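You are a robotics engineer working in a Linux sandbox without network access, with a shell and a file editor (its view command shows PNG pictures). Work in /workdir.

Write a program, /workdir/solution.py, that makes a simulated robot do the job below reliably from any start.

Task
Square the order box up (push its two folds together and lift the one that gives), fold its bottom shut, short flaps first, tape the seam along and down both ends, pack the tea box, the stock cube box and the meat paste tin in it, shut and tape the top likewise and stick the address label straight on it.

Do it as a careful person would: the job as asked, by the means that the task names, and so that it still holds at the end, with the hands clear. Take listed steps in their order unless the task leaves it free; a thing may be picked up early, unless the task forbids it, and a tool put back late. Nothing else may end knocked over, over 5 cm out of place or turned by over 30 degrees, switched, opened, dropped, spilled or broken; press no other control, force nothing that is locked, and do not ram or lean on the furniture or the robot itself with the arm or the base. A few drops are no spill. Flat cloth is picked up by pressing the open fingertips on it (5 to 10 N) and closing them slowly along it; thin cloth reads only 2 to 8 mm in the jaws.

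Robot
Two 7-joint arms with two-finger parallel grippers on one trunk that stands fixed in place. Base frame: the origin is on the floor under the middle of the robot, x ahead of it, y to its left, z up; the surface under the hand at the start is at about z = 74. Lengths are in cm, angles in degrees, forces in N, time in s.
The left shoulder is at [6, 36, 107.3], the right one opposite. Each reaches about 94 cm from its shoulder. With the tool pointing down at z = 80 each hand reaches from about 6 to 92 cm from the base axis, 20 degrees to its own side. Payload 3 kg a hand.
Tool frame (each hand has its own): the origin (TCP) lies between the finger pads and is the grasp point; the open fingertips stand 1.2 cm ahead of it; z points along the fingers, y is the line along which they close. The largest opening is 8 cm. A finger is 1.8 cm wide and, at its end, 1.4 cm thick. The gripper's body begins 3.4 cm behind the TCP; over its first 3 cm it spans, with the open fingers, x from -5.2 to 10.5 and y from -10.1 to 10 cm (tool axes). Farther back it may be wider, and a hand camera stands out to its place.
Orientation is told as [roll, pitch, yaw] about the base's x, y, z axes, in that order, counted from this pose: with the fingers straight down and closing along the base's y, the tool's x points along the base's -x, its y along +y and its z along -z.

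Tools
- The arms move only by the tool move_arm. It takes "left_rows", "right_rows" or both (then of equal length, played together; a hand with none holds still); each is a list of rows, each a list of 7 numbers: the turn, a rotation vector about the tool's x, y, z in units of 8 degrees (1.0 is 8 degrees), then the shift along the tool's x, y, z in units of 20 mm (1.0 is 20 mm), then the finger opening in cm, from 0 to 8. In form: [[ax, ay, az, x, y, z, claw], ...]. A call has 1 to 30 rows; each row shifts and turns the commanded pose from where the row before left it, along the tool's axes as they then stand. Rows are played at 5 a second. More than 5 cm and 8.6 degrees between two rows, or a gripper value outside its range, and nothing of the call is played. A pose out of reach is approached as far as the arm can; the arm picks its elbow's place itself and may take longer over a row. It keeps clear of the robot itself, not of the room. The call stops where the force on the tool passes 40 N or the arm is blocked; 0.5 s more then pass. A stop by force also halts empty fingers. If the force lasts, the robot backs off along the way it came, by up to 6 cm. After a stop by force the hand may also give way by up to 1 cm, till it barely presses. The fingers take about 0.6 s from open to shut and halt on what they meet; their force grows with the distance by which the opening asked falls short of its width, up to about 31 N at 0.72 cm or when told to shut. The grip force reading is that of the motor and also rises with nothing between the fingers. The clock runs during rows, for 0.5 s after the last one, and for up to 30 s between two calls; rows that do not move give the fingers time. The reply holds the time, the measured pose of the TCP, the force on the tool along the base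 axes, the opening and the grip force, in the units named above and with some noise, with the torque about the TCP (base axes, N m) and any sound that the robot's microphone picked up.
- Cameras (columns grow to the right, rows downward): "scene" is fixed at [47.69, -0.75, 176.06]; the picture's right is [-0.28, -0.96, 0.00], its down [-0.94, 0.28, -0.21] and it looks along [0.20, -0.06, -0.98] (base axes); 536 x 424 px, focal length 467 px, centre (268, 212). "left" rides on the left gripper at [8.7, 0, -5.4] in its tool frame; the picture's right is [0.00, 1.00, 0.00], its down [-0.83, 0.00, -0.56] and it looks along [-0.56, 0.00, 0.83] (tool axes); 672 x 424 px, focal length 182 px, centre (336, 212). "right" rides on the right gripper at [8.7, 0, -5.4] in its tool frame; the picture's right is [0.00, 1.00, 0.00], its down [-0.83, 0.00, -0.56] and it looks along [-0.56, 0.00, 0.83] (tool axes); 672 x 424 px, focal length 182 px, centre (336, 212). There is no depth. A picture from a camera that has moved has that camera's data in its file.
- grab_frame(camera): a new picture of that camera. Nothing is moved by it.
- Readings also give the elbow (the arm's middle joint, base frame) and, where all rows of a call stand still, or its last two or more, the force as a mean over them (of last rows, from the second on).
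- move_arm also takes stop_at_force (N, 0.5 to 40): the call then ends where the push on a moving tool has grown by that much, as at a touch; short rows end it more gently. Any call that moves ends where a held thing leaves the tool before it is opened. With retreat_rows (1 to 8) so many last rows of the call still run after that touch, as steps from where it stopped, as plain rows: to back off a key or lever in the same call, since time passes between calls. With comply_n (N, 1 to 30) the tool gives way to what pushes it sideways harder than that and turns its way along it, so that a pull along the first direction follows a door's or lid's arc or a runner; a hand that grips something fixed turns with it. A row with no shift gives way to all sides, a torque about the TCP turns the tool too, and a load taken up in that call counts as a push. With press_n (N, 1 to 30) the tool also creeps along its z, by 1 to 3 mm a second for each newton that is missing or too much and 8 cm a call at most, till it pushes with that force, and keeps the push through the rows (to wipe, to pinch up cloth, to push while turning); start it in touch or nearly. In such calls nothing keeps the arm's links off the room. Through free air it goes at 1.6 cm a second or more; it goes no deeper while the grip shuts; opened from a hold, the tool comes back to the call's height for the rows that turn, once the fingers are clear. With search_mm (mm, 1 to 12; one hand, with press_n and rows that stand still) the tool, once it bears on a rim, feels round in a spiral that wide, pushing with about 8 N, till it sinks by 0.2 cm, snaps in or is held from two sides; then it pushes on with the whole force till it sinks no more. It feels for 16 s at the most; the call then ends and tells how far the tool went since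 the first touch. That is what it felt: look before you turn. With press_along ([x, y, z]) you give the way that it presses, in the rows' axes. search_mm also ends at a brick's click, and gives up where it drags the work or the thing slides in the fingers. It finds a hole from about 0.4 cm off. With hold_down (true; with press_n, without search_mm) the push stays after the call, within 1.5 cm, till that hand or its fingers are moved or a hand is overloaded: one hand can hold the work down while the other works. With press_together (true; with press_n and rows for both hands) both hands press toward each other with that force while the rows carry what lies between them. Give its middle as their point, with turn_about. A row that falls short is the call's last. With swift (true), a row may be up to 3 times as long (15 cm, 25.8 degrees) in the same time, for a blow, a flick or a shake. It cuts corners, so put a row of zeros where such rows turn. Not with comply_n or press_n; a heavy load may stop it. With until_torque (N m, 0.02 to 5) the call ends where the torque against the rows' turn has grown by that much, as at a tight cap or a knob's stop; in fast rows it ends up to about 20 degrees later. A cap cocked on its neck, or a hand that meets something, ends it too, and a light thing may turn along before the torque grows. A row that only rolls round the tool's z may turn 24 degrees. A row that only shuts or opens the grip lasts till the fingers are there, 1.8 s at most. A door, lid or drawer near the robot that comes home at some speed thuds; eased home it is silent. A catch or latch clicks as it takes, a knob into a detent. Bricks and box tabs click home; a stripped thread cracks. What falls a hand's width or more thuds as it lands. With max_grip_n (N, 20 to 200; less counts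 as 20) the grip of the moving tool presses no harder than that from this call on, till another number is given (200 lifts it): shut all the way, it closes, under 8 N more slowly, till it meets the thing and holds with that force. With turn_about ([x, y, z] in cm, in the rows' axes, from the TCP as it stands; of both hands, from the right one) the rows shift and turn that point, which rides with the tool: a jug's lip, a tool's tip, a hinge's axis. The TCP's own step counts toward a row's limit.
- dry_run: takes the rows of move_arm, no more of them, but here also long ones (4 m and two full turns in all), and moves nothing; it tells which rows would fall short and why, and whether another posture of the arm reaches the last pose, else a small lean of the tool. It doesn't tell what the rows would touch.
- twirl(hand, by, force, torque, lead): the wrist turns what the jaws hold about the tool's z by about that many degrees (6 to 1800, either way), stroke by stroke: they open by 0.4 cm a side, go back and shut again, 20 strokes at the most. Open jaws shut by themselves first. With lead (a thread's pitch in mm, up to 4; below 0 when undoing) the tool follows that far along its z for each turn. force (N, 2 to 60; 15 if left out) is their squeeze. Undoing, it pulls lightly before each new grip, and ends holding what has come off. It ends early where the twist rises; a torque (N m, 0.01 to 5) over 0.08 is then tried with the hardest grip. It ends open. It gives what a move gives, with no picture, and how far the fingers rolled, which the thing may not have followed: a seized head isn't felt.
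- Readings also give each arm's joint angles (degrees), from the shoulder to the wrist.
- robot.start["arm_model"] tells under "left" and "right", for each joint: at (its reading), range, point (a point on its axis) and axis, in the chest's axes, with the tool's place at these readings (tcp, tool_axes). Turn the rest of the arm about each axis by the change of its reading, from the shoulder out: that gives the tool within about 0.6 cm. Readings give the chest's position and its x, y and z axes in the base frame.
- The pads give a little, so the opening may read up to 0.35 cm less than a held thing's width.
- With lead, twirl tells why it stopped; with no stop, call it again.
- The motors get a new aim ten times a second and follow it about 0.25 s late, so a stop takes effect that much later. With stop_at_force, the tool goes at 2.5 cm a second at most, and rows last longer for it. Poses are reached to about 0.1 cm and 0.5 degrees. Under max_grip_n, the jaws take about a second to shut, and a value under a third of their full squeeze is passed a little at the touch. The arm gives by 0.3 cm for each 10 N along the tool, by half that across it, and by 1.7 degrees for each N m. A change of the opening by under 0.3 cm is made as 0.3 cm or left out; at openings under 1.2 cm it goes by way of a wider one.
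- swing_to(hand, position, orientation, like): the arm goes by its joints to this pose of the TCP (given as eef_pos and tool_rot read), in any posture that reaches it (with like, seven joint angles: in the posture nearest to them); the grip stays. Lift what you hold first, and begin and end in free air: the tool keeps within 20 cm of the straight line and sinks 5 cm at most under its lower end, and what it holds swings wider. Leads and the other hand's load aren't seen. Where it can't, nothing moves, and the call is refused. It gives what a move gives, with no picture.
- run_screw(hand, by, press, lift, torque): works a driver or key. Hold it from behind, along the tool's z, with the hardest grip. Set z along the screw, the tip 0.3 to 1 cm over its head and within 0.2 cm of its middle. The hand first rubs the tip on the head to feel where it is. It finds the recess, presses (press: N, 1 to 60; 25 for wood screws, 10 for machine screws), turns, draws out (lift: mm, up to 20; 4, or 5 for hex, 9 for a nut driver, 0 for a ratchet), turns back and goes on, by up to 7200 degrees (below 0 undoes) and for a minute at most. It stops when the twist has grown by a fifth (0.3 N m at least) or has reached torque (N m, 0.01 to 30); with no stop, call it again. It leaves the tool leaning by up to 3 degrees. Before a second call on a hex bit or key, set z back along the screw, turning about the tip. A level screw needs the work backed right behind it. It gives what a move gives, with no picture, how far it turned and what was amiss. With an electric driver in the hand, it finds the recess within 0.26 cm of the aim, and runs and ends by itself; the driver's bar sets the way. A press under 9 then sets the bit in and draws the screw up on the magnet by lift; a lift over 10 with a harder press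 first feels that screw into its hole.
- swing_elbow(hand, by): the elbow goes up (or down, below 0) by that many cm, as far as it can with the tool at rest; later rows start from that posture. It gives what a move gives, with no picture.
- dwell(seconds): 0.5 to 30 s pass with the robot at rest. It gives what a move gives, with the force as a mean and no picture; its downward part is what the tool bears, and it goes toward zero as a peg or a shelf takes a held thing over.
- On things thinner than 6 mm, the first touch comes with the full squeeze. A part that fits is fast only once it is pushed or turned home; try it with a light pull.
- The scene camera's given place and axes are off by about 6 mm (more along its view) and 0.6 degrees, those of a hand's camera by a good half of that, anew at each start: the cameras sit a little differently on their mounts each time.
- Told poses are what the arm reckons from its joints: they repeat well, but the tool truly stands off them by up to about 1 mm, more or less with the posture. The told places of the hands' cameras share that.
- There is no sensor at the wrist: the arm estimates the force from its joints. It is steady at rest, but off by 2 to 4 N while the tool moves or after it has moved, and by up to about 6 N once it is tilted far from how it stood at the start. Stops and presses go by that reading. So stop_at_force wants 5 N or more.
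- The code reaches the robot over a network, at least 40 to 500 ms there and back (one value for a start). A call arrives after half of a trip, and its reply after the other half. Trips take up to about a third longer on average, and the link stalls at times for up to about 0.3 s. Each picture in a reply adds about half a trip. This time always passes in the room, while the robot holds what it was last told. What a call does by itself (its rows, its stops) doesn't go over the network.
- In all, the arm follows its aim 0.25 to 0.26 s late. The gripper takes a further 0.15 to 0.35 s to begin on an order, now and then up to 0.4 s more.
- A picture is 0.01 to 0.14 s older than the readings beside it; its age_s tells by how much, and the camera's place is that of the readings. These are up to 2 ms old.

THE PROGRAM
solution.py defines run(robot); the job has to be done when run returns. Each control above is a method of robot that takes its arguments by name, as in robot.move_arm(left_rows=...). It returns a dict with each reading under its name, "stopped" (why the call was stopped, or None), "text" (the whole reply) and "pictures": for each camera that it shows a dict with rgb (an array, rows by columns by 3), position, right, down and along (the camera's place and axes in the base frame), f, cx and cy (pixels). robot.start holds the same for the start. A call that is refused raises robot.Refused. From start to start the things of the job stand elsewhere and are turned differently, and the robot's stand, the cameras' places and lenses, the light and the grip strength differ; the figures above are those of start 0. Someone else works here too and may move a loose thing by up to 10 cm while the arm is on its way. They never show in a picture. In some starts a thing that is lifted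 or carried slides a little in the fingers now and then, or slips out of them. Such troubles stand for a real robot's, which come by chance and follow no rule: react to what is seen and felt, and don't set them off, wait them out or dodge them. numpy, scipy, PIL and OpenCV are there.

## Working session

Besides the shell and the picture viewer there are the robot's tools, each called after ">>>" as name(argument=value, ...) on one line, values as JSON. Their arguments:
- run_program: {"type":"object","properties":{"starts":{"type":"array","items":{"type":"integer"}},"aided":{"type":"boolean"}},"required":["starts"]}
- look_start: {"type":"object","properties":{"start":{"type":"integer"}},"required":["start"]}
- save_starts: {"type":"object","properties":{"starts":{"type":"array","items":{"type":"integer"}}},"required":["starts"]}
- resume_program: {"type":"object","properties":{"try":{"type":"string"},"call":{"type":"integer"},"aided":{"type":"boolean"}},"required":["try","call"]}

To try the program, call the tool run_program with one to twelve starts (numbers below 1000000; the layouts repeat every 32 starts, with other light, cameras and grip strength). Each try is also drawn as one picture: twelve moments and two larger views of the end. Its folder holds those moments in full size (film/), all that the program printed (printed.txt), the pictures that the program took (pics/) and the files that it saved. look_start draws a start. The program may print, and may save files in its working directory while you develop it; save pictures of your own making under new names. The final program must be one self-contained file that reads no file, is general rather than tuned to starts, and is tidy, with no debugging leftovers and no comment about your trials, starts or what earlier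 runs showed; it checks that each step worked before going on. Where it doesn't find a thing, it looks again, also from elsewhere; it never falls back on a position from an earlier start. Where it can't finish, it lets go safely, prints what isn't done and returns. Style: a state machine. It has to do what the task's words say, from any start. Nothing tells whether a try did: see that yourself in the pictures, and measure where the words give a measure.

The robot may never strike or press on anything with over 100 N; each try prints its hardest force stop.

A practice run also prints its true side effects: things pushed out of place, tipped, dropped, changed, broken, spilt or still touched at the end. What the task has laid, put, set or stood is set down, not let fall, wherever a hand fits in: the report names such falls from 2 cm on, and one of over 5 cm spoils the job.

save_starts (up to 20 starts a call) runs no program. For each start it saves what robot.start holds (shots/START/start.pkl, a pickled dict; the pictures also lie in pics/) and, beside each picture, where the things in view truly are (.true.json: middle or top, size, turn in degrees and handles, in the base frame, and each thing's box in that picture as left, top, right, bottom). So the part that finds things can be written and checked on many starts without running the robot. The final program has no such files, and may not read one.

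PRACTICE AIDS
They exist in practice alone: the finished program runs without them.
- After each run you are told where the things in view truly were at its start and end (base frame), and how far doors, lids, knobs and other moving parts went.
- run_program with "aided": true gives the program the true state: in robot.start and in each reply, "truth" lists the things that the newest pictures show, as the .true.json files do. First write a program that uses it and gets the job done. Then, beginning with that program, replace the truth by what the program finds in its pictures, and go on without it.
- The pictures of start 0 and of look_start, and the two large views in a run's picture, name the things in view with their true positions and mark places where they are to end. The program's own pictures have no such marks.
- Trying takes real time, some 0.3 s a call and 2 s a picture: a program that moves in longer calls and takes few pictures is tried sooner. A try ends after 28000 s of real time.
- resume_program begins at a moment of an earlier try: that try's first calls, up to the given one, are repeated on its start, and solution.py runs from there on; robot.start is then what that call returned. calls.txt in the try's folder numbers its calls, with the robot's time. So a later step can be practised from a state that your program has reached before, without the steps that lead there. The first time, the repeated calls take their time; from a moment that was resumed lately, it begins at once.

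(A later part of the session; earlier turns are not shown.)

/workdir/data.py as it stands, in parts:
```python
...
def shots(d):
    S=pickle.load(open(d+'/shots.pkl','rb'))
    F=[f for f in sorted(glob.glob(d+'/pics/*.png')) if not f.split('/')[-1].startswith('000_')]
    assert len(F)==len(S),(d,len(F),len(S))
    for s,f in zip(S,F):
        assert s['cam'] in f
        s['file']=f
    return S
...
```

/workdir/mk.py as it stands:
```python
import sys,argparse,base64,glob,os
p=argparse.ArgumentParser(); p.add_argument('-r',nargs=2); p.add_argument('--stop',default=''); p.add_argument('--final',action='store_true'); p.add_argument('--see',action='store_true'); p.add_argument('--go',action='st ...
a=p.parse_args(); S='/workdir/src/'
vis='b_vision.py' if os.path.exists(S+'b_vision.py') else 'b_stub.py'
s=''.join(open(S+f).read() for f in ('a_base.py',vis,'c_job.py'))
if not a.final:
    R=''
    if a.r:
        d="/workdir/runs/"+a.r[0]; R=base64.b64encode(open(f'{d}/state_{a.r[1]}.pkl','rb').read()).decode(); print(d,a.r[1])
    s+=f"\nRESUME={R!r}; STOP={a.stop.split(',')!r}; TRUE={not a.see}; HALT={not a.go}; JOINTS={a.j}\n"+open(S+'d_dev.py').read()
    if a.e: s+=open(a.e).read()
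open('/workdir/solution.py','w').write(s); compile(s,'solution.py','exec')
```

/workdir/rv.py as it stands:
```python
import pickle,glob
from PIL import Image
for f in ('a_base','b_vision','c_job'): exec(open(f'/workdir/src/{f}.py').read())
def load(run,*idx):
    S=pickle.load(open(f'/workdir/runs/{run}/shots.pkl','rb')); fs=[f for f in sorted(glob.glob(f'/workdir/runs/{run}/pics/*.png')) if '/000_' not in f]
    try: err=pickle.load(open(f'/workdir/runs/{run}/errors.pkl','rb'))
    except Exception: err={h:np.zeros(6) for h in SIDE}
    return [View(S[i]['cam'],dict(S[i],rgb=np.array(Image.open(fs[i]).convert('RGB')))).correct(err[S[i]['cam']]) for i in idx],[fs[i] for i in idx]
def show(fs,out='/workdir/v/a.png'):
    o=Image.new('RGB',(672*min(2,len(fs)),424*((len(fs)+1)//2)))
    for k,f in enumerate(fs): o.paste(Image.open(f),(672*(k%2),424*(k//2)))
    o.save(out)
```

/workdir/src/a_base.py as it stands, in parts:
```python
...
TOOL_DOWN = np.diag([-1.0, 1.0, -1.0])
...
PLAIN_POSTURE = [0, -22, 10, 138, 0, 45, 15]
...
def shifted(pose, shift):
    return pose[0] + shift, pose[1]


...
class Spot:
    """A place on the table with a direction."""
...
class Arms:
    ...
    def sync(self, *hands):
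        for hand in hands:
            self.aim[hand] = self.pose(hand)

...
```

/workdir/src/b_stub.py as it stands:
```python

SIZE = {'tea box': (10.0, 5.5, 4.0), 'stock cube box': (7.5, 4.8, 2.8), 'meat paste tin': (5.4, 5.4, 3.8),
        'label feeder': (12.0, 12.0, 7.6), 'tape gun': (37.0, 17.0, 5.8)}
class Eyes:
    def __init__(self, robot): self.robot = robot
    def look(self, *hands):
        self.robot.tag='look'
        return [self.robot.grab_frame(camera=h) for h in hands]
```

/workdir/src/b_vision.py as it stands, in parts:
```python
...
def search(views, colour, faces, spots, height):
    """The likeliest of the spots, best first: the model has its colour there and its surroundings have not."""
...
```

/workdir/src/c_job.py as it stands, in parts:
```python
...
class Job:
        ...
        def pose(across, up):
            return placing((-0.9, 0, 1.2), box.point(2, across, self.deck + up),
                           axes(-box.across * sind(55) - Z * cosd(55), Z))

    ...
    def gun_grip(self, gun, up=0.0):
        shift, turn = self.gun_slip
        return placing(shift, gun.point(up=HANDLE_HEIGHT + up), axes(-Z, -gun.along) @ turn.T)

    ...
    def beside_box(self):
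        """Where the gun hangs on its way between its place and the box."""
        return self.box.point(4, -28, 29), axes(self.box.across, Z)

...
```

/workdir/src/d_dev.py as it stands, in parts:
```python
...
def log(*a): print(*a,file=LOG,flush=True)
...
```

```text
truly, at the start (base frame, cm): order box middle [63.4, -2.1, 74.2], turned -72.0 degrees; tea box middle [70.0, 24.3, 76.0], turned -80.0 degrees; order box inside top [59.2, -3.5, 82.8], turned -72.0 degrees; stock cube box middle [81.2, -36.1, 75.4], turned -80.0 degrees; meat paste tin middle [64.6, -36.1, 75.9], turned -168.0 degrees; address label middle [83.2, 17.9, 81.5], turned -56.0 degrees; order box back bottom flap middle [59.7, -21.2, 75.2], turned to 0.0 degrees (shut 90.0, open 0.0); order box back wall middle [68.6, -18.3, 75.2], turned to 178.0 degrees (shut 90.0, open 0.0); order box back top flap middle [77.5, -15.4, 75.2], turned to 0.0 degrees (shut 90.0, open 0.0); order box front bottom flap middle [54.5, -5.0, 74.2], turned to 0.0 degrees (shut 90.0, open 0.0); order box left bottom flap middle [53.8, -1.5, 74.9], turned to 0.0 degrees (shut 90.0, open 0.0); order box left wall middle [62.3, 1.2, 74.9], turned to 2.0 degrees (shut 90.0, open 0.0); order box front top flap middle [72.3, 0.8, 74.2], turned to 0.0 degrees (shut 90.0, open 0.0); order box left top flap middle [70.9, 4.0, 74.9], turned to 0.0 degrees (shut 90.0, open 0.0); red tape gun middle [77.0, -56.1, 76.9], turned 14.0 degrees; order box leaflet middle [102.5, -14.0, 87.3], turned -84.0 degrees
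truly, at the end (base frame, cm): order box middle [59.1, -15.8, 79.2], turned 173.0 degrees; address label middle [61.1, -2.7, 84.5], turned -97.0 degrees; order box back top flap middle [60.1, -2.7, 84.3], turned to 90.3 degrees (shut 90.0, open 0.0); order box front top flap middle [59.7, -11.5, 84.3], turned to 90.2 degrees (shut 90.0, open 0.0); order box right top flap middle [52.1, -6.0, 83.9], turned to 90.8 degrees (shut 90.0, open 0.0); order box back wall middle [60.6, 1.5, 79.2], turned to 92.2 degrees (shut 90.0, open 0.0); order box right wall middle [47.8, -5.6, 79.2], turned to 87.8 degrees (shut 90.0, open 0.0)
truly, parts that move: order box back bottom flap turns from 90 (shut) to 0 (open) degrees: 0 at the start, 0 to 90.4 on the way, 90 at the end; order box back wall turns from 90 (shut) to 0 (open) degrees: 178 at the start, 47 to 178 on the way, 92.2 at the end; order box back top flap turns from 90 (shut) to 0 (open) degrees: 0 at the start, -0.2 to 90.3 on the way, 90.3 at the end; order box front bottom flap turns from 90 (shut) to 0 (open) degrees: 0 at the start, 0 to 90.3 on the way, 90 at the end; order box left bottom flap turns from 90 (shut) to 0 (open) degrees: 0 at the start, 0 to 160.5 on the way, 89.7 at the end; order box left wall turns from 90 (shut) to 0 (open) degrees: 2 at the start, 2 to 133 on the way, 87.8 at the end; order box front top flap turns from 90 (shut) to 0 (open) degrees: 0 at the start, -0.9 to 90.4 on the way, 90.2 at the end; order box left top flap turns from 90 (shut) to 0 (open) degrees: 0 at the start, 0 to 162.7 on the way, 94.3 at the end
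tape: stopped in row 5 (right hand): the held thing left the tool; the commanded pose is now the measured one
The order is packed, taped and labelled.

start 220: the program ran to its end; ended at 974 s after 485 calls; force stops 0; side effects: none; picture: runs/112_start220/film.png
truly, at the start (base frame, cm): order box middle [69.2, -4.0, 74.2], turned -101.0 degrees; tea box middle [61.0, 26.0, 76.0], turned -29.0 degrees; order box inside top [64.8, -3.2, 82.8], turned -101.0 degrees; stock cube box middle [71.9, -38.2, 75.4], turned -148.0 degrees; meat paste tin middle [56.9, -40.2, 75.9], turned 148.0 degrees; address label middle [78.8, 20.4, 81.5], turned -64.0 degrees; order box back bottom flap middle [56.7, -18.9, 75.2], turned to 0.0 degrees (shut 90.0, open 0.0); order box left bottom flap middle [61.0, 1.2, 74.9], turned to 0.0 degrees (shut 90.0, open 0.0); order box back wall middle [65.9, -20.7, 75.2], turned to 178.0 degrees (shut 90.0, open 0.0); order box front bottom flap middle [59.9, -2.2, 74.2], turned to 0.0 degrees (shut 90.0, open 0.0); order box left wall middle [69.8, -0.6, 74.9], turned to 2.0 degrees (shut 90.0, open 0.0); order box back top flap middle [75.1, -22.5, 75.2], turned to 0.0 degrees (shut 90.0, open 0.0); label feeder middle [81.2, 21.6, 77.7], turned -64.0 degrees; order box left top flap middle [78.7, -2.3, 74.9], turned to 0.0 degrees (shut 90.0, open 0.0); order box front top flap middle [78.4, -5.8, 74.2], turned to 0.0 degrees (shut 90.0, open 0.0); red tape gun middle [72.5, -57.4, 76.9], turned 9.0 degrees
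truly, at the end (base frame, cm): order box middle [58.9, -16.6, 79.2], turned 171.0 degrees; address label middle [61.4, -3.7, 84.5], turned -99.0 degrees; order box front top flap middle [59.6, -12.3, 84.3], turned to 90.1 degrees (shut 90.0, open 0.0); order box back top flap middle [60.6, -3.7, 84.3], turned to 90.2 degrees (shut 90.0, open 0.0); order box right top flap middle [52.3, -6.7, 83.9], turned to 90.0 degrees (shut 90.0, open 0.0); order box back wall middle [61.3, 0.6, 79.2], turned to 91.2 degrees (shut 90.0, open 0.0); order box right wall middle [48.1, -6.1, 79.2], turned to 88.8 degrees (shut 90.0, open 0.0); order box left top flap middle [67.9, -9.3, 83.2], turned to 99.7 degrees (shut 90.0, open 0.0)
truly, parts that move: order box back bottom flap turns from 90 (shut) to 0 (open) degrees: 0 at the start, 0 to 90.4 on the way, 90 at the end; order box left bottom flap turns from 90 (shut) to 0 (open) degrees: 0 at the start, 0 to 159.5 on the way, 89.7 at the end; order box back wall turns from 90 (shut) to 0 (open) degrees: 178 at the start, 47.9 to 178 on the way, 91.2 at the end; order box front bottom flap turns from 90 (shut) to 0 (open) degrees: 0 at the start, 0 to 90.4 on the way, 90 at the end; order box left wall turns from 90 (shut) to 0 (open) degrees: 2 at the start, 2 to 132.1 on the way, 88.8 at the end; order box back top flap turns from 90 (shut) to 0 (open) degrees: 0 at the start, -0.2 to 90.3 on the way, 90.2 at the end; order box left top flap turns from 90 (shut) to 0 (open) degrees: 0 at the start, 0 to 172 on the way, 99.7 at the end; order box front top flap turns from 90 (shut) to 0 (open) degrees: 0 at the start, -1.2 to 90.3 on the way, 90.1 at the end
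pack: the jaws missed the meat paste tin
The order is packed, taped and labelled.

start 221: the program ran to its end; ended at 764 s after 395 calls; force stops 0; side effects: order gun on the floor; picture: runs/112_start221/film.png
truly, at the start (base frame, cm): tea box middle [58.2, 22.6, 76.0], turned 95.0 degrees; order box inside top [67.2, -2.1, 82.8], turned -90.0 degrees; stock cube box middle [73.7, -35.8, 75.4], turned -1.0 degrees; meat paste tin middle [65.4, -34.1, 75.9], turned 1.0 degrees; address label middle [68.3, 19.9, 81.5], turned -73.0 degrees; order box back bottom flap middle [62.1, -19.1, 75.2], turned to 0.0 degrees (shut 90.0, open 0.0); order box back wall middle [71.5, -19.1, 75.2], turned to 178.0 degrees (shut 90.0, open 0.0); label feeder middle [70.8, 20.6, 77.7], turned -73.0 degrees; order box back top flap middle [80.9, -19.2, 75.2], turned to 0.0 degrees (shut 90.0, open 0.0); order box front bottom flap middle [62.2, -2.1, 74.2], turned to 0.0 degrees (shut 90.0, open 0.0); order box left bottom flap middle [62.6, 1.4, 74.9], turned to 0.0 degrees (shut 90.0, open 0.0); order box left wall middle [71.6, 1.4, 74.9], turned to 2.0 degrees (shut 90.0, open 0.0); red tape gun middle [77.9, -53.4, 76.9], turned 9.0 degrees; order box front top flap middle [81.0, -2.2, 74.2], turned to 0.0 degrees (shut 90.0, open 0.0)
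truly, at the end (base frame, cm): order box middle [59.7, -18.8, 87.6], turned -12.0 degrees; tea box middle [58.2, 22.6, 76.0], turned 95.0 degrees; order box inside top [61.5, -10.3, 92.1], turned -12.0 degrees; stock cube box middle [73.7, -35.8, 75.4], turned -1.0 degrees; meat paste tin middle [65.4, -34.1, 75.9], turned 1.0 degrees; address label middle [68.3, 19.9, 81.5], turned -73.0 degrees; order box left bottom flap middle [54.1, -8.9, 92.1], turned to 93.5 degrees (shut 90.0, open 0.0); order box front bottom flap middle [60.6, -14.6, 92.7], turned to 90.2 degrees (shut 90.0, open 0.0); order box left wall middle [49.9, -7.8, 87.6], turned to 87.7 degrees (shut 90.0, open 0.0); order box back bottom flap middle [63.0, -6.2, 92.7], turned to 90.3 degrees (shut 90.0, open 0.0); order box back wall middle [63.9, -1.9, 87.6], turned to 92.3 degrees (shut 90.0, open 0.0); order box left top flap middle [49.9, -7.8, 78.7], turned to -0.0 degrees (shut 90.0, open 0.0); order box front top flap middle [59.7, -18.7, 78.3], turned to 0.6 degrees (shut 90.0, open 0.0)
truly, parts that move: order box back bottom flap turns from 90 (shut) to 0 (open) degrees: 0 at the start, -1.5 to 90.4 on the way, 90.3 at the end; order box back wall turns from 90 (shut) to 0 (open) degrees: 178 at the start, 47.9 to 178 on the way, 92.3 at the end; order box back top flap turns from 90 (shut) to 0 (open) degrees: 0 at the start, 0 to 0.8 on the way, 0.8 at the end; order box front bottom flap turns from 90 (shut) to 0 (open) degrees: 0 at the start, -1.5 to 90.4 on the way, 90.2 at the end; order box left bottom flap turns from 90 (shut) to 0 (open) degrees: 0 at the start, 0 to 159.7 on the way, 93.5 at the end; order box left wall turns from 90 (shut) to 0 (open) degrees: 2 at the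 start, 2 to 132.1 on the way, 87.7 at the end; order box front top flap turns from 90 (shut) to 0 (open) degrees: 0 at the start, -0.1 to 1.1 on the way, 0.6 at the end; order box right bottom flap turns from 90 (shut) to 0 (open) degrees: -0 at the start, -0 to 161.7 on the way, 94.7 at the end
inspect_tape: the tape gun is not to be seen
inspect_tape: the tape gun is not to be seen
inspect_tape: the tape gun is not to be seen
inspect_tape: the tape gun is not to be seen
inspect_tape: the tape gun is not to be seen
inspect_tape: the tape gun is not to be seen
inspect_tape: the tape gun is not to be seen
inspect_tape: the tape gun is not to be seen
inspect_tape: the tape gun is not to be seen
inspect_tape: the tape gun is not to be seen
Not done: tape the bottom, pack the goods, fold the top shut, tape the top, stick the label on, put the tape gun back

start 222: the program ran to its end; ended at 913 s after 459 calls; force stops 0; side effects: none; picture: runs/112_start222/film.png
truly, at the start (base frame, cm): tea box middle [55.6, 32.8, 76.0], turned 21.0 degrees; order box inside top [58.2, 0.3, 82.8], turned -104.0 degrees; stock cube box middle [71.8, -34.0, 75.4], turned 7.0 degrees; meat paste tin middle [51.4, -36.0, 75.9], turned -71.0 degrees; address label middle [78.8, 19.9, 81.5], turned -76.0 degrees; order box back top flap middle [67.5, -19.5, 75.2], turned to 0.0 degrees (shut 90.0, open 0.0); order box back wall middle [58.4, -17.2, 75.2], turned to 178.0 degrees (shut 90.0, open 0.0); order box back bottom flap middle [49.3, -15.0, 75.2], turned to 0.0 degrees (shut 90.0, open 0.0); order box left bottom flap middle [54.6, 4.8, 74.9], turned to 0.0 degrees (shut 90.0, open 0.0); order box front bottom flap middle [53.4, 1.5, 74.2],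 turned to 0.0 degrees (shut 90.0, open 0.0); order box front top flap middle [71.6, -3.0, 74.2], turned to 0.0 degrees (shut 90.0, open 0.0); order box left wall middle [63.3, 2.7, 74.9], turned to 2.0 degrees (shut 90.0, open 0.0); red tape gun middle [62.4, -50.6, 76.9], turned 11.0 degrees; order box left top flap middle [72.1, 0.5, 74.9], turned to 0.0 degrees (shut 90.0, open 0.0); order box leaflet middle [93.3, -11.6, 87.3], turned -91.0 degrees; label feeder middle [81.3, 20.6, 77.7], turned -76.0 degrees
truly, at the end (base frame, cm): order box middle [60.8, -16.1, 79.2], turned 166.0 degrees; address label middle [65.0, -3.6, 84.5], turned -104.0 degrees; order box front top flap middle [61.8, -11.9, 84.3], turned to 90.2 degrees (shut 90.0, open 0.0); order box right top flap middle [54.9, -5.6, 83.8], turned to 91.6 degrees (shut 90.0, open 0.0); order box back top flap middle [63.3, -3.3, 84.3], turned to 90.3 degrees (shut 90.0, open 0.0); order box right wall middle [50.7, -4.7, 79.2], turned to 87.7 degrees (shut 90.0, open 0.0); order box back wall middle [64.3, 0.9, 79.2], turned to 92.3 degrees (shut 90.0, open 0.0); order box left top flap middle [70.2, -9.6, 83.6], turned to 94.4 degrees (shut 90.0, open 0.0); red tape gun middle [62.4, -50.5, 76.9], turned 10.0 degrees
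truly, parts that move: order box back top flap turns from 90 (shut) to 0 (open) degrees: 0 at the start, -1.3 to 90.3 on the way, 90.3 at the end; order box back wall turns from 90 (shut) to 0 (open) degrees: 178 at the start, 47.6 to 178 on the way, 92.3 at the end; order box back bottom flap turns from 90 (shut) to 0 (open) degrees: 0 at the start, 0 to 90.4 on the way, 90 at the end; order box left bottom flap turns from 90 (shut) to 0 (open) degrees: 0 at the start, 0 to 160.8 on the way, 89.7 at the end; order box front bottom flap turns from 90 (shut) to 0 (open) degrees: 0 at the start, -0.3 to 90.4 on the way, 90 at the end; order box front top flap turns from 90 (shut) to 0 (open) degrees: 0 at the start, -1.2 to 90.4 on the way, 90.2 at the end; order box left wall turns from 90 (shut) to 0 (open) degrees: 2 at the start, 2 to 132.4 on the way, 87.7 at the end; order box left top flap turns from 90 (shut) to 0 (open) degrees: 0 at the start, 0 to 161.9 on the way, 94.4 at the end
pack: the jaws missed the meat paste tin
The order is packed, taped and labelled.

start 223: the program ran to its end; ended at 854 s after 455 calls; force stops 0; side effects: none; picture: runs/112_start223/film.png
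truly, at the start (base frame, cm): tea box middle [51.9, 36.7, 76.0], turned 32.0 degrees; order box inside top [58.7, 10.4, 82.8], turned -84.0 degrees; stock cube box middle [56.5, -31.5, 75.4], turned 10.0 degrees; meat paste tin middle [76.1, -28.7, 75.9], turned 79.0 degrees; address label middle [69.5, 33.0, 81.5], turned -90.0 degrees; order box back bottom flap middle [55.5, -6.9, 75.2], turned to 0.0 degrees (shut 90.0, open 0.0); order box back wall middle [64.8, -6.0, 75.2], turned to 178.0 degrees (shut 90.0, open 0.0); order box back top flap middle [74.1, -5.1, 75.2], turned to 0.0 degrees (shut 90.0, open 0.0); order box front bottom flap middle [53.8, 10.0, 74.2], turned to 0.0 degrees (shut 90.0, open 0.0); order box left bottom flap middle [53.9, 13.5, 74.9], turned to 0.0 degrees (shut 90.0, open 0.0); label feeder middle [72.1, 33.0, 77.7], turned -90.0 degrees; red tape gun middle [66.9, -45.1, 76.9], turned 10.0 degrees; order box left wall middle [62.8, 14.4, 74.9], turned to 2.0 degrees (shut 90.0, open 0.0); order box left top flap middle [71.8, 15.2, 74.9], turned to 0.0 degrees (shut 90.0, open 0.0)
truly, at the end (base frame, cm): order box middle [61.1, -16.8, 79.2], turned 169.0 degrees; address label middle [64.0, -4.0, 84.5], turned -102.0 degrees; order box right top flap middle [54.7, -6.5, 83.9], turned to 90.0 degrees (shut 90.0, open 0.0); order box front top flap middle [61.9, -12.5, 84.3], turned to 90.1 degrees (shut 90.0, open 0.0); order box back top flap middle [63.0, -3.9, 84.3], turned to 90.2 degrees (shut 90.0, open 0.0); order box right wall middle [50.5, -5.8, 79.2], turned to 87.8 degrees (shut 90.0, open 0.0); order box back wall middle [63.8, 0.4, 79.2], turned to 92.2 degrees (shut 90.0, open 0.0); red tape gun middle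 [67.0, -45.5, 76.9], turned 4.0 degrees
truly, parts that move: order box back bottom flap turns from 90 (shut) to 0 (open) degrees: 0 at the start, 0 to 90.4 on the way, 90 at the end; order box back wall turns from 90 (shut) to 0 (open) degrees: 178 at the start, 47.5 to 178 on the way, 92.2 at the end; order box back top flap turns from 90 (shut) to 0 (open) degrees: 0 at the start, 0 to 90.3 on the way, 90.2 at the end; order box front bottom flap turns from 90 (shut) to 0 (open) degrees: 0 at the start, 0 to 90.4 on the way, 90 at the end; order box left bottom flap turns from 90 (shut) to 0 (open) degrees: 0 at the start, 0 to 157.3 on the way, 89.7 at the end; order box left wall turns from 90 (shut) to 0 (open) degrees: 2 at the start, 2 to 132.5 on the way, 87.8 at the end; order box left top flap turns from 90 (shut) to 0 (open) degrees: 0 at the start, 0 to 161.4 on the way, 93.3 at the end; order box front top flap turns from 90 (shut) to 0 (open) degrees: 0 at the start, -1.1 to 90.3 on the way, 90.1 at the end
The order is packed, taped and labelled.
```

```bash
cd /workdir
grep -n "left the tool" runs/112_start221/log.txt | cut -c1-250; n=$(grep -n "== inspect_tape" runs/112_start221/log.txt | head -1 | cut -d: -f1); sed -n "$((n-16)),$((n+3))p" runs/112_start221/log.txt | sed -E 's/ q\[[^]]*\]//g' | cut -c1-210; grep "CAL" runs/112_start221/log.txt | cut -c1-30
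```

```text
165 t365 r[39.2,-5.0,28.5] F[-2,3,-6] w2.19 g32[89.1,50.2,-14.1] L[2,0,15]  
166 t366 r[39.6,-5.1,29.0] F[-1,3,-6] w2.19 g32[89.0,51.0,-14.2] L[2,0,16]  
167 t367 r[40.3,-5.3,29.6] F[-1,3,-7] w2.19 g32[88.7,53.1,-14.3] L[2,0,16]  
168 t368 r[41.3,-5.5,30.2] F[-1,3,-6] w2.19 g32[88.6,56.1,-14.4] L[2,0,16]  heard: snap
169 t370 r[33.6,-3.8,28.1] F[-1,2,-6] w2.19 g32[88.7,48.8,-14.5] L[1,0,16]  
170 t376 r[36.5,-25.0,36.6] F[-2,2,-6] w2.19 g32[87.5,74.8,-15.7] L[4,0,15]  
   SHORT right by 4.2 q [80, -99, -76, 148, 162, -33, -76] elbow [8.0,-68.0,104.0] right hand would fall short: row 1 (row 1: joint 2, 5, 6 at its end (1 is at the shoulder); short by 4.0 cm and 5.0 degrees; an
172 t378 r[37.4,-25.4,36.3] F[-2,2,-5] w2.19 g32[87.8,75.7,-16.0] L[4,0,15]  
   SHORT right by 50.3 q [80, -98, -78, 146, 164, -33, -79] elbow [9.0,-68.0,105.0] right hand would fall short: row 1 (row 1: joint 2, 5, 6 at its end (1 is at the shoulder); short by 50.2 cm and 125.0 degrees
175 t379 r[37.6,-25.3,36.2] F[-2,2,-5] w2.19 g32[87.5,75.2,-16.3] L[4,0,15]  
   SHORT right by 57.4 q [80, -98, -78, 146, 163, -33, -79] elbow [9.0,-68.0,105.0] right hand would fall short: row 1 (row 1: joint 2, 5, 6 at its end (1 is at the shoulder); short by 57.3 cm and 125.0 degrees
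177 t381 r[37.7,-25.3,36.1] F[-2,2,-5] w2.19 g32[85.8,75.1,-17.9] L[4,0,15]  
   SHORT right by 58.2 q [81, -97, -78, 146, 163, -33, -79] elbow [9.0,-68.0,105.0] right hand would fall short: row 1 (row 1: joint 2, 5, 6 at its end (1 is at the shoulder); short by 58.0 cm and 124.0 degrees
179 t383 r[37.7,-25.4,36.1] F[-1,2,-1] w5.00[85.8,75.1,-17.9] L[4,0,15]  heard: thud, thud
180 t384 r[37.7,-25.4,36.1] F[-1,2,-1] w5.00[85.8,75.1,-17.9] L[4,0,15]  
181 t385 l[65.5,-2.8,30.1] F[2,-1,0] w6.00[0.1,54.8,76.7]  
== inspect_tape call 181 t385
182 t387 l[64.5,-1.8,30.6] F[3,1,1] w8.01[-4.2,50.9,69.3] r[37.8,-25.3,36.0] F[-1,1,-1] w8.01[84.3,74.8,-19.3]  
   SHORT left by 22.3 q [2, 28, 25, 95, 47, 60, 70] elbow [27.0,32.0,132.0] every row is in reach
   SHORT right by 13.5 q [81, -97, -78, 146, 163, -33, -79] elbow [9.0,-68.0,105.0] right hand would fall short: row 1 (row 1: joint 5, 6 at its end (1 is at the shoulder); short by 13.5 cm and 127.0 degrees; a
   CAL 49.5 ['[0.01,0.1,0.55,-
```

```bash
cd /workdir; for r in 213 220 222; do echo "--- $r"; grep -B7 -A12 "SETBACK the jaws missed" runs/112_start$r/log.txt | grep -v "INBOX\|BOX p\|swing" | sed -E 's/ q\[[^]]*\]//g; s/(w[0-9.]+( g[0-9]+)?)\[[^]]*\]/\1/g' | cut -c1-200 | grep "THING\|things\|SETBACK\| g[0-9]\|w0"; done
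```

```text
--- 213
   THING p78 tea box [60.0,36.4,153.8] [1.0] err[0.2,0.0,-0.2] ([59.8, 36.5, 76.0], -26.0, 0)
270 t507 l[59.6,36.6,3.7] F[0,0,-1] w0.00  
SETBACK the jaws missed the tea box
   things tea[1.0,1.0]err[0.1,0.1,0.1] MOVED 10.1 tape[0.98,0.98]err[0.1,-0.1,-0.1] label[0.89,0.66]err[-0.0,0.6,89.8]
--- 220
   THING p66 meat paste tin [56.8,-40.3,-0.2] [1.0] err[-0.0,0.1,-0.2] ([56.9, -40.2, 75.9], 148.0, 0)
234 t476 r[56.3,-40.6,3.3] F[-3,-1,2] w0.00 g29  
SETBACK the jaws missed the meat paste tin
   things tea[1.0,0.93]err[0.1,-0.0,1.0] meat[0.95,1.0]err[0.1,-0.1,0.1] MOVED 8.9 tape[0.96,0.98]err[0.1,-0.0,-0.3] label[0.98,0.62]err[-0.0,0.6,-89.8]
--- 222
   THING p64 meat paste tin [51.3,-36.1,-0.1] [1.0] err[0.1,-0.1,-0.1] ([51.4, -36.0, 75.9], -71.0, 0)
223 t449 r[50.7,-36.5,3.2] F[1,0,0] w0.00  
SETBACK the jaws missed the meat paste tin
   things tea[1.0,1.0]err[-0.1,0.1,0.5] meat[0.95,1.0]err[-0.2,-0.1,-0.1] MOVED 9.0 tape[0.97,0.98]err[-0.0,0.0,0.4] label[1.0,0.44]err[-0.2,0.2,-89.4]
```

```bash
cd /workdir; python - <<'E'
import re,glob
p=False
for l in open('runs/112_start221/log.txt'):
    if l.startswith('== tape'): p=True
    if l.startswith('== inspect'): break
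    if not p: continue
    m=re.search(r'r\[([^\]]*)\] F\[[^\]]*\] w[\d.]+(?: g\d+)?\[([^\]]*)\] q\[([^\]]*)\]',l)
    if m: print(l.split()[0],m[1],'|',m[2],'|',m[3])
    elif 'swing' in l or 'SETBACK' in l or 'SLIP' in l: print(l.strip()[:120])
E
grep "SHORT right by 4.2" runs/112_start221/log.txt | cut -c150-; python -c "
import pickle;S=pickle.load(open('shots/2/start.pkl','rb'));print(S['arm_model']['right']['range'])"
```

```text
108 49.2,-32.1,39.1 | 0.3,-19.9,0.2 | -8,-34,13,148,9,46,-2
111 49.0,-32.2,38.9 | -0.2,-20.1,-0.1 | -9,-34,13,148,8,45,-1
114 68.8,-56.3,24.9 | -0.1,0.2,9.3 | -19,24,2,98,-1,58,-27
116 72.7,-56.0,15.0 | 0.1,0.0,9.3 | -18,38,2,91,-1,51,-25
118 74.7,-55.7,8.8 | 0.1,0.0,9.3 | -17,46,2,86,-1,48,-24
119 74.8,-55.7,2.8 | 0.1,-0.1,9.3 | -17,53,2,83,-2,44,-24
120 74.8,-55.7,2.9 | 0.0,0.0,9.3 | -17,53,1,83,-2,44,-24
121 74.8,-55.6,20.8 | 0.0,0.4,9.3 | -17,37,2,84,-1,60,-24
122 59.4,-38.5,29.0 | 146.4,89.5,43.2 | -35,19,9,123,78,96,38
123 77.6,-29.3,34.1 | -25.5,90.0,-128.6 | -22,36,15,90,84,83,55
124 81.2,-14.7,34.1 | -32.6,89.9,-135.6 | -11,41,19,82,88,69,57
SLIP p44 ('[-0.3,0.0,0.0]', np.float64(0.7)) [0.78] true [-0.1,0.0,-0.0] 0.0
135 77.5,-13.8,30.5 | 83.0,83.1,-20.0 | -12,38,20,93,91,68,43
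136 75.3,-13.4,32.9 | 83.3,81.5,-20.0 | -13,32,22,98,92,68,41
137 75.2,-13.4,36.2 | 83.2,81.5,-20.1 | -14,29,22,98,92,68,44
138 73.0,-12.7,38.6 | 84.8,80.0,-18.4 | -14,24,23,103,94,68,43
139 73.0,-12.7,38.3 | 84.8,80.0,-18.5 | -14,24,23,103,94,68,43
140 73.0,-12.7,38.0 | 84.7,80.0,-18.5 | -14,24,23,103,94,68,42
141 73.0,-12.6,38.0 | 84.7,80.0,-18.5 | -14,24,23,103,94,68,42
142 73.0,-12.7,38.0 | 85.9,80.0,-17.4 | -14,24,23,103,94,68,42
143 67.5,-11.4,37.8 | 88.2,73.3,-15.3 | -15,16,24,115,99,69,31
150 49.9,-7.3,37.8 | 88.5,71.2,-14.7 | -11,-13,27,146,114,74,24
151 33.9,-3.5,26.4 | 89.7,10.5,-13.8 | -7,-20,43,170,138,80,-53
152 31.3,-3.0,24.8 | 89.6,12.1,-13.9 | -4,-19,45,173,143,81,-55
153 32.2,-3.1,24.8 | 89.6,12.1,-13.8 | -6,-18,44,172,141,81,-55
154 32.4,-3.4,19.6 | 89.8,12.3,-13.8 | -11,2,43,168,134,81,-72
155 30.8,-3.0,26.0 | 89.9,12.0,-13.8 | 5,-21,36,174,144,78,-54
156 30.5,-2.9,24.8 | 89.9,12.0,-13.8 | 11,-17,30,173,143,78,-59
157 31.8,-3.2,24.8 | 89.9,12.0,-13.8 | 9,-15,29,172,140,78,-59
158 32.1,-3.3,19.6 | 89.9,12.0,-13.8 | 5,1,27,168,136,82,-71
159 30.7,-3.0,26.1 | 89.9,12.0,-13.8 | 12,-20,29,174,142,76,-56
160 29.4,-2.6,24.8 | 89.9,11.9,-13.8 | 42,-15,-3,174,141,72,-65
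161 31.2,-3.0,24.8 | 89.9,12.0,-13.8 | 40,-14,-4,172,138,73,-64
162 31.5,-3.2,19.6 | 89.9,12.0,-13.8 | 39,1,-5,169,137,83,-71
163 37.2,-4.6,27.3 | 89.5,43.9,-14.0 | 36,-12,-9,165,127,71,-26
164 38.7,-4.9,28.2 | 89.0,49.1,-14.2 | 35,-12,-10,163,125,70,-18
165 39.2,-5.0,28.5 | 89.1,50.2,-14.1 | 35,-12,-10,162,124,70,-17
166 39.6,-5.1,29.0 | 89.0,51.0,-14.2 | 35,-13,-10,162,123,69,-15
167 40.3,-5.3,29.6 | 88.7,53.1,-14.3 | 35,-13,-10,161,122,69,-11
168 41.3,-5.5,30.2 | 88.6,56.1,-14.4 | 34,-13,-11,160,120,68,-7
169 33.6,-3.8,28.1 | 88.7,48.8,-14.5 | 38,-19,-5,169,132,67,-21
170 36.5,-25.0,36.6 | 87.5,74.8,-15.7 | 80,-99,-76,148,162,-33,-76
172 37.4,-25.4,36.3 | 87.8,75.7,-16.0 | 80,-98,-78,146,164,-33,-79
175 37.6,-25.3,36.2 | 87.5,75.2,-16.3 | 80,-98,-78,146,163,-33,-79
177 37.7,-25.3,36.1 | 85.8,75.1,-17.9 | 81,-97,-78,146,163,-33,-79
179 37.7,-25.4,36.1 | 85.8,75.1,-17.9 | 80,-97,-78,146,163,-33,-79
180 37.7,-25.4,36.1 | 85.8,75.1,-17.9 | 80,-97,-78,146,163,-33,-79
d (1 is at the shoulder); short by 4.0 cm and 5.0 degrees; another posture of the arm reaches the last pose)
[[-164.0, 164.0], [-99.0, 99.0], [-164.0, 164.0], [6.0, 174.0], [-164.0, 164.0], [-33.0, 179.0], [-209.0, 119.0]]
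```

```bash
cd /workdir; cat > qq.py <<'E'
# right joints at: gun grasp, hanging, after cut retreat, beside box
import re,glob,sys
for f in sorted(glob.glob('runs/*/log.txt')):
    if int(f[5:8])<int(sys.argv[1]): continue
    L=open(f).read().split('\n'); q=lambda l:(re.search(r'r\[[^\]]*\] F\[[^\]]*\] w[\d.]+(?: g\d+)?\[[^\]]*\] q\[([^\]]*)\]',l) or [0,None])[1]
    for i,l in enumerate(L):
        if 'SLIP p' in l:
            a=[q(x) for x in L[:i] if q(x)][-1]
            j=next((k for k in range(i,len(L)) if 'snap' in L[k]),None)
            if j is None: continue
            b=[q(x) for x in L[j:j+14] if q(x)]
            print(f[5:-8],a,'|',b[0],'|',b[2] if len(b)>2 else '', 'SHORT' if any('SHORT right' in x for x in L[j:j+8]) else '')
E
python qq.py 100 > v/qq.txt; wc -l v/qq.txt; grep -c SHORT v/qq.txt; grep SHORT v/qq.txt; echo; awk '{split($2,a,","); print a[1], $0}' v/qq.txt | sort -n | cut -d' ' -f2- | awk 'NR%7==1'
```

```text
101 v/qq.txt
1
112_start221 -11,41,19,82,88,69,57 | 34,-13,-11,160,120,68,-7 | 80,-99,-76,148,162,-33,-76 SHORT

100_start133 -30,62,55,82,62,49,54 | -38,59,60,98,66,44,37 | -42,52,65,104,69,43,38 
102_start137 -23,55,41,81,74,56,51 | -30,50,46,96,79,53,34 | -33,42,50,102,83,53,35 
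103_start151 -19,57,24,70,77,73,57 | -24,47,26,88,80,71,39 | -26,38,28,96,83,71,40 
100_start137 -17,51,41,76,74,55,60 | -67,20,99,151,125,54,-25 | -128,64,118,170,58,41,47 
103_start145 -14,44,21,79,86,70,58 | -17,-12,37,162,122,81,-14 | -35,-23,3,160,76,104,31 
100_start130 -13,43,26,81,86,64,57 | -19,-12,47,159,130,78,-9 | -32,-31,7,166,84,101,33 
100_start131 -12,44,24,80,85,68,58 | -16,-13,40,160,125,79,-9 | -32,-26,5,162,79,103,32 
103_start149 -10,45,23,77,86,66,59 | -14,-11,42,159,127,77,-15 | -28,-27,5,163,82,100,32 
106_start156 -9,42,19,81,89,68,57 | -8,-11,36,160,129,75,-15 | -23,-30,-2,166,81,97,34 
103_start150 -7,41,17,82,91,68,56 | -5,-10,34,160,130,74,-16 | -20,-31,-3,166,82,95,34 
103_start140 -5,49,15,79,93,69,50 | -5,41,15,95,97,68,36 | -6,32,17,101,98,67,35 
100_start134 -3,48,8,81,95,74,51 | -3,40,9,96,98,75,34 | -3,31,10,103,99,74,35 
106_start163 -2,48,7,80,96,75,51 | -1,40,7,95,98,75,35 | -2,31,8,102,99,74,36 
112_start219 0,48,6,80,97,74,51 | 0,39,7,96,100,74,34 | 0,30,8,102,100,73,36 
100_start130 4,48,0,80,100,77,51 | 5,39,0,96,103,78,35 | 5,30,1,103,103,77,35 
```

```bash
cd /workdir; awk '/^12[4-9] |^1[3-6][0-9] |HELD|SLIP|BOX p3/' runs/112_start221/log.txt | sed -E 's/ q\[[^]]*\]//g; s/(w[0-9.]+( g[0-9]+)?)\[[^]]*\]/\1/g' | cut -c1-150 | tail -48; echo; awk '/SLIP/{p=1} p' runs/112_start220/log.txt | sed -E 's/ q\[[^]]*\]//g; s/(w[0-9.]+( g[0-9]+)?)\[[^]]*\]/\1/g' | grep -v "^[0-9]* t[0-9]* l" | cut -c1-150 | head -26
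```

```text
   BOX p34 short flaps shut -> short flaps shut[62.6,-10.2,-93.0] [0.82,0.67][0.78,0.57][0.69,0.48] err[-0.0,0.1,-0.1] lbf102 lw88 rbf102 ([53.8, -9.5
   BOX p36 short flaps shut -> short flaps shut[61.9,-10.2,-12.3] [0.9,0.81][0.88,0.82][0.64,0.54] err[0.1,0.2,-0.4] lbf98 lw88 rbf98 ([59.7, -18.8, 8
124 t256 r[81.2,-14.7,34.1] F[-1,2,-6] w2.19 g32  
125 t259 l[56.9,-4.9,47.9] F[3,-1,1] w8.01  
   SLIP p44 ('[-0.3,0.0,0.0]', np.float64(0.7)) [0.78] true [-0.1,0.0,-0.0] 0.0
127 t262 l[53.7,-8.4,30.2] F[2,0,-1] w8.01  
128 t265 l[53.8,-8.5,20.6] F[0,-1,11] w7.92  
129 t266 l[53.8,-8.5,20.4] F[-1,1,13] w7.91  
130 t268 l[53.8,-8.5,20.2] F[-2,1,14] w7.89  
131 t269 l[53.8,-8.6,20.2] F[-1,0,18] w7.89  
132 t270 l[53.8,-8.6,20.2] F[-1,0,17] w7.89  
133 t271 l[53.8,-8.6,20.2] F[-2,0,19] w7.89  
134 t272 l[53.8,-8.6,20.2] F[-2,1,21] w7.89  
135 t274 r[77.5,-13.8,30.5] F[0,2,-6] w2.19 g32 L[-1,0,21]  
136 t278 r[75.3,-13.4,32.9] F[3,2,-7] w2.23 g32 L[-1,0,21]  heard: rip
137 t280 r[75.2,-13.4,36.2] F[3,2,-7] w2.23 g32 L[-1,0,21]  heard: rip
138 t284 r[73.0,-12.7,38.6] F[0,3,-6] w2.19 g32 L[0,0,21]  heard: rip
139 t285 r[73.0,-12.7,38.3] F[0,3,-5] w2.19 g32 L[0,0,21]  
140 t286 r[73.0,-12.7,38.0] F[0,3,-5] w2.19 g32 L[0,0,21]  
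141 t287 r[73.0,-12.6,38.0] F[-1,2,-1] w2.19 g32 L[1,0,21]  
142 t288 r[73.0,-12.7,38.0] F[-1,2,2] w2.19 g32 L[1,0,21]  
143 t290 r[67.5,-11.4,37.8] F[0,2,3] w2.19 g32 L[1,0,21]  heard: rip
144 t294 l[59.1,15.0,27.1] F[0,-2,-1] w8.01  
145 t299 l[65.5,-2.8,21.5] F[2,0,0] w6.00  
146 t301 l[65.5,-2.8,20.3] F[1,2,5] w6.00  
147 t302 l[65.5,-2.8,20.3] F[2,2,12] w6.00  
148 t303 l[65.6,-2.8,20.3] F[4,0,17] w6.00  
149 t304 l[65.6,-2.8,20.3] F[4,0,18] w6.00  
150 t310 r[49.9,-7.3,37.8] F[1,2,5] w2.19 g33 L[4,0,18]  heard: rip, rip, rip, rip, rip
151 t314 r[33.9,-3.5,26.4] F[0,3,1] w2.19 g32 L[4,0,16]  heard: rip
152 t317 r[31.3,-3.0,24.8] F[-2,2,-5] w2.19 g32 L[4,-1,17]  
153 t321 r[32.2,-3.1,24.8] F[-2,2,-5] w2.19 g32 L[3,-2,17]  
154 t324 r[32.4,-3.4,19.6] F[-2,2,-4] w2.19 g32 L[2,-1,16]  
155 t331 r[30.8,-3.0,26.0] F[-1,3,-6] w2.19 g32 L[1,-1,16]  heard: rip, rip
156 t333 r[30.5,-2.9,24.8] F[-1,2,-5] w2.19 g31 L[2,0,17]  
157 t337 r[31.8,-3.2,24.8] F[-2,3,-6] w2.19 g32 L[2,-1,16]  
158 t340 r[32.1,-3.3,19.6] F[-2,3,-5] w2.19 g32 L[4,-1,15]  
159 t347 r[30.7,-3.0,26.1] F[1,2,-5] w2.19 g32 L[2,-2,15]  
160 t350 r[29.4,-2.6,24.8] F[-1,3,-5] w2.19 g32 L[2,-1,18]  
161 t356 r[31.2,-3.0,24.8] F[-1,3,-6] w2.19 g32 L[2,-1,17]  
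162 t359 r[31.5,-3.2,19.6] F[-1,4,-6] w2.19 g32 L[4,0,15]  
163 t362 r[37.2,-4.6,27.3] F[-2,2,-6] w2.19 g32 L[2,0,16]  
164 t364 r[38.7,-4.9,28.2] F[-2,3,-6] w2.19 g32 L[2,0,16]  
165 t365 r[39.2,-5.0,28.5] F[-2,3,-6] w2.19 g32 L[2,0,15]  
166 t366 r[39.6,-5.1,29.0] F[-1,3,-6] w2.19 g32 L[2,0,16]  
167 t367 r[40.3,-5.3,29.6] F[-1,3,-7] w2.19 g32 L[2,0,16]  
168 t368 r[41.3,-5.5,30.2] F[-1,3,-6] w2.19 g32 L[2,0,16]  heard: snap
169 t370 r[33.6,-3.8,28.1] F[-1,2,-6] w2.19 g32 L[1,0,16]  

   SLIP p44 ('[-0.0,0.0,-0.0]', np.float64(0.2)) [0.78] true [0.0,0.0,-0.0] -0.0
135 t266 r[78.1,-12.1,30.4] F[0,-2,-4] w2.21 g37 L[-1,1,23]  
136 t269 r[76.0,-11.6,32.8] F[5,-3,-5] w2.21 g37 L[-2,1,23]  heard: rip
137 t272 r[76.0,-11.7,36.1] F[4,-2,-5] w2.21 g37 L[-2,1,23]  heard: rip
138 t276 r[73.6,-11.0,38.4] F[0,0,-5] w2.21 g37 L[-1,0,23]  heard: rip
139 t277 r[73.7,-10.9,38.0] F[0,-1,-4] w2.21 g37 L[-1,1,23]  
140 t278 r[73.6,-11.0,37.9] F[0,-2,-4] w2.21 g37 L[-2,1,23]  
141 t279 r[73.6,-11.0,37.8] F[1,-1,0] w2.21 g37 L[-1,0,23]  
142 t280 r[73.7,-11.0,37.8] F[0,-2,4] w2.21 g37 L[-1,0,23]  
143 t282 r[68.2,-9.8,37.7] F[2,-1,4] w2.21 g37 L[0,0,22]  heard: rip
151 t303 r[50.6,-5.8,37.6] F[0,-1,7] w2.21 g37 L[1,1,21]  heard: rip, rip, rip, rip, rip
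152 t306 r[34.7,-2.1,26.5] F[1,1,2] w2.18 g37 L[0,1,21]  heard: rip
153 t310 r[32.2,-1.5,24.8] F[-1,0,-2] w2.21 g37 L[0,2,22]  
154 t313 r[33.2,-1.8,24.7] F[-4,-2,-2] w2.21 g37 L[0,1,22]  
155 t316 r[33.3,-1.7,19.6] F[-4,1,-3] w2.21 g37 L[-1,2,23]  heard: rip, rip
156 t319 r[39.1,-3.1,27.2] F[1,1,-5] w2.21 g37 L[-1,-1,20]  
157 t321 r[40.5,-3.4,28.1] F[-3,-1,-3] w2.21 g37 L[-1,0,22]  heard: snap
158 t323 r[35.4,-2.2,28.0] F[-1,0,-4] w2.21 g37 L[-2,1,20]  
159 t326 r[38.8,-27.6,36.6] F[-1,0,-3] w2.21 g37 L[-2,1,20]  
160 t333 r[68.5,-56.6,22.5] F[-2,1,-4] w2.21 g37 L[0,0,20]  
161 t334 r[69.7,-59.5,21.4] F[-1,-1,-3] w2.21 g37 L[1,0,19]  
162 t338 r[69.6,-59.7,4.4] F[0,-1,-5] w2.21 g37 L[1,0,20]  
163 t340 r[69.6,-59.6,2.9] F[-1,0,-3] w2.21 g36 L[0,0,2] TOUCH 
164 t342 r[69.6,-59.6,2.9] F[-1,-1,1] w4.99 L[0,0,2]  
165 t344 r[69.7,-59.6,23.9] F[0,0,0] w4.99 L[0,0,2]  
== inspect_tape call 166 t345
```

```bash
cd /workdir; grep "HELD\|TAPE p" runs/112_start221/log.txt | head; ls runs/112_start221/film; python - <<'E'
from rv import *
S=pickle.load(open('runs/112_start221/shots.pkl','rb')); i=[k for k,s in enumerate(S) if s['n']>181][:2]; print(i)
vs,ff=load('112_start221',*i); show(ff)
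E
```

```text
00_0s.png
01_26s.png
02_62s.png
03_91s.png
04_134s.png
05_171s.png
06_246s.png
07_310s.png
08_434s.png
09_549s.png
10_724s.png
11_764s.png
[45, 46]
```

View /workdir/v/a.png

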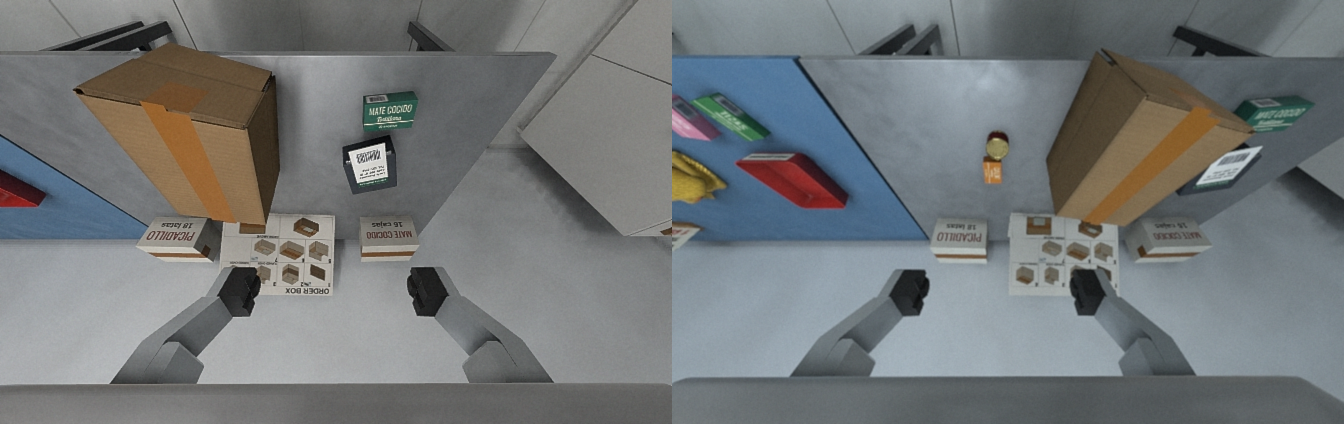

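```bash
cd /workdir; grep "^==" runs/112_start221/log.txt | sed -n 6,9p; cat > e.py <<'E'
def experiment(job,spy):
    r=spy.r; job.arms.reading=r.start; a=job.arms; a.sync('left','right'); a.claw={'left':6,'right':0}
    job.box=Spot(61.9,-10.2,-12.3); home=Spot(74.8,-55.7,9.3)
    def tr(n,pose,**k):
        turn=Rotation.from_matrix(pose[1]@TOOL_DOWN).as_euler('xyz',degrees=True)
        try:
            o=r.swing_to(hand='right',position=pose[0].tolist(),orientation=turn.tolist(),**k); a.reading=o; a.sync('right')
            print(n,'OK',o['right_joint angles'],o['right_eef_pos'],o['right_width'],o['stopped']); return True
        except r.Refused as e: print(n,'refused',str(e)[:230])
    print(r.start['right_joint angles'])
    for n,p in (('home',job.gun_grip(home,18)),('beside',job.beside_box()),('high',shifted(job.beside_box(),15*Z)),('here',shifted(a.pose('right'),10*X+5*Z))):
        if tr(n+' plain',p,like=PLAIN_POSTURE): return
    for n,p in (('home',job.gun_grip(home,18)),('beside',job.beside_box()),('high',shifted(job.beside_box(),15*Z))):
        if tr(n+' any',p): break
    tr('home plain',job.gun_grip(home,18),like=PLAIN_POSTURE)
E
python mk.py --go --see -j -e e.py
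```

```text
== fold_short_flaps call 74 t141
== fold_long_flaps call 88 t175
== tape call 107 t219
== inspect_tape call 181 t385
```

>>> resume_program(try="112_start221", call=172)

```text
start 221: the program ran to its end; ended at 384 s after 2 calls; force stops 0; side effects: order box back bottom is still touched; order gun is still touched; picture: runs/113_start221/film.png
truly, at the start (base frame, cm): tea box middle [58.2, 22.6, 76.0], turned 95.0 degrees; order box inside top [67.2, -2.1, 82.8], turned -90.0 degrees; stock cube box middle [73.7, -35.8, 75.4], turned -1.0 degrees; meat paste tin middle [65.4, -34.1, 75.9], turned 1.0 degrees; address label middle [68.3, 19.9, 81.5], turned -73.0 degrees; order box back bottom flap middle [62.1, -19.1, 75.2], turned to 0.0 degrees (shut 90.0, open 0.0); order box back wall middle [71.5, -19.1, 75.2], turned to 178.0 degrees (shut 90.0, open 0.0); label feeder middle [70.8, 20.6, 77.7], turned -73.0 degrees; order box back top flap middle [80.9, -19.2, 75.2], turned to 0.0 degrees (shut 90.0, open 0.0); order box front bottom flap middle [62.2, -2.1, 74.2], turned to 0.0 degrees (shut 90.0, open 0.0); order box left bottom flap middle [62.6, 1.4, 74.9], turned to 0.0 degrees (shut 90.0, open 0.0); order box left wall middle [71.6, 1.4, 74.9], turned to 2.0 degrees (shut 90.0, open 0.0); red tape gun middle [77.9, -53.4, 76.9], turned 9.0 degrees; order box front top flap middle [81.0, -2.2, 74.2], turned to 0.0 degrees (shut 90.0, open 0.0)
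truly, at the end (base frame, cm): order box middle [59.7, -18.8, 87.6], turned -12.0 degrees; tea box middle [58.2, 22.6, 76.0], turned 95.0 degrees; order box inside top [61.5, -10.3, 92.1], turned -12.0 degrees; stock cube box middle [73.7, -35.8, 75.4], turned -1.0 degrees; meat paste tin middle [65.4, -34.1, 75.9], turned 1.0 degrees; address label middle [68.3, 19.9, 81.5], turned -73.0 degrees; order box back bottom flap middle [63.0, -6.2, 92.7], turned to 90.3 degrees (shut 90.0, open 0.0); red tape gun middle [61.6, -38.8, 99.5], turned 55.0 degrees; order box back wall middle [63.9, -1.9, 87.6], turned to 92.3 degrees (shut 90.0, open 0.0); order box right bottom flap middle [69.6, -11.8, 92.0], turned to 94.7 degrees (shut 90.0, open 0.0); order box front bottom flap middle [60.6, -14.6, 92.7], turned to 90.2 degrees (shut 90.0, open 0.0); order box left bottom flap middle [54.1, -8.9, 92.1], turned to 93.5 degrees (shut 90.0, open 0.0); order box right wall middle [73.7, -12.9, 87.6], turned to 87.7 degrees (shut 90.0, open 0.0); order box back top flap middle [63.9, -2.0, 78.3], turned to 0.8 degrees (shut 90.0, open 0.0); order box left wall middle [49.9, -7.8, 87.6], turned to 87.7 degrees (shut 90.0, open 0.0); order box left top flap middle [49.9, -7.8, 78.7], turned to -0.0 degrees (shut 90.0, open 0.0)
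truly, parts that move: order box back bottom flap turns from 90 (shut) to 0 (open) degrees: 0 at the start, -1.5 to 90.4 on the way, 90.3 at the end; order box back wall turns from 90 (shut) to 0 (open) degrees: 178 at the start, 47.9 to 178 on the way, 92.3 at the end; order box back top flap turns from 90 (shut) to 0 (open) degrees: 0 at the start, 0 to 0.8 on the way, 0.8 at the end; order box front bottom flap turns from 90 (shut) to 0 (open) degrees: 0 at the start, -1.5 to 90.4 on the way, 90.2 at the end; order box left bottom flap turns from 90 (shut) to 0 (open) degrees: 0 at the start, 0 to 159.7 on the way, 93.5 at the end; order box left wall turns from 90 (shut) to 0 (open) degrees: 2 at the start, 2 to 132.1 on the way, 87.7 at the end; order box front top flap turns from 90 (shut) to 0 (open) degrees: 0 at the start, -0.1 to 1.1 on the way, 0.6 at the end; order box left top flap turns from 90 (shut) to 0 (open) degrees: 0 at the start, 0 to 0 on the way, -0 at the end
[80.1, -97.5, -78.0, 146.1, 163.7, -32.8, -78.9]
home plain refused it found no way there; nothing moved
solution.py:2013: UserWarning: Gimbal lock detected. Setting third angle to zero since it is not possible to uniquely determine all angles.
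  if 'experiment' in globals(): experiment(job,spy)
beside plain OK [-70.6, 27.9, 49.1, 122.3, 67.0, 82.5, 42.4] [59.86, -38.38, 103.0] 2.19 None
```

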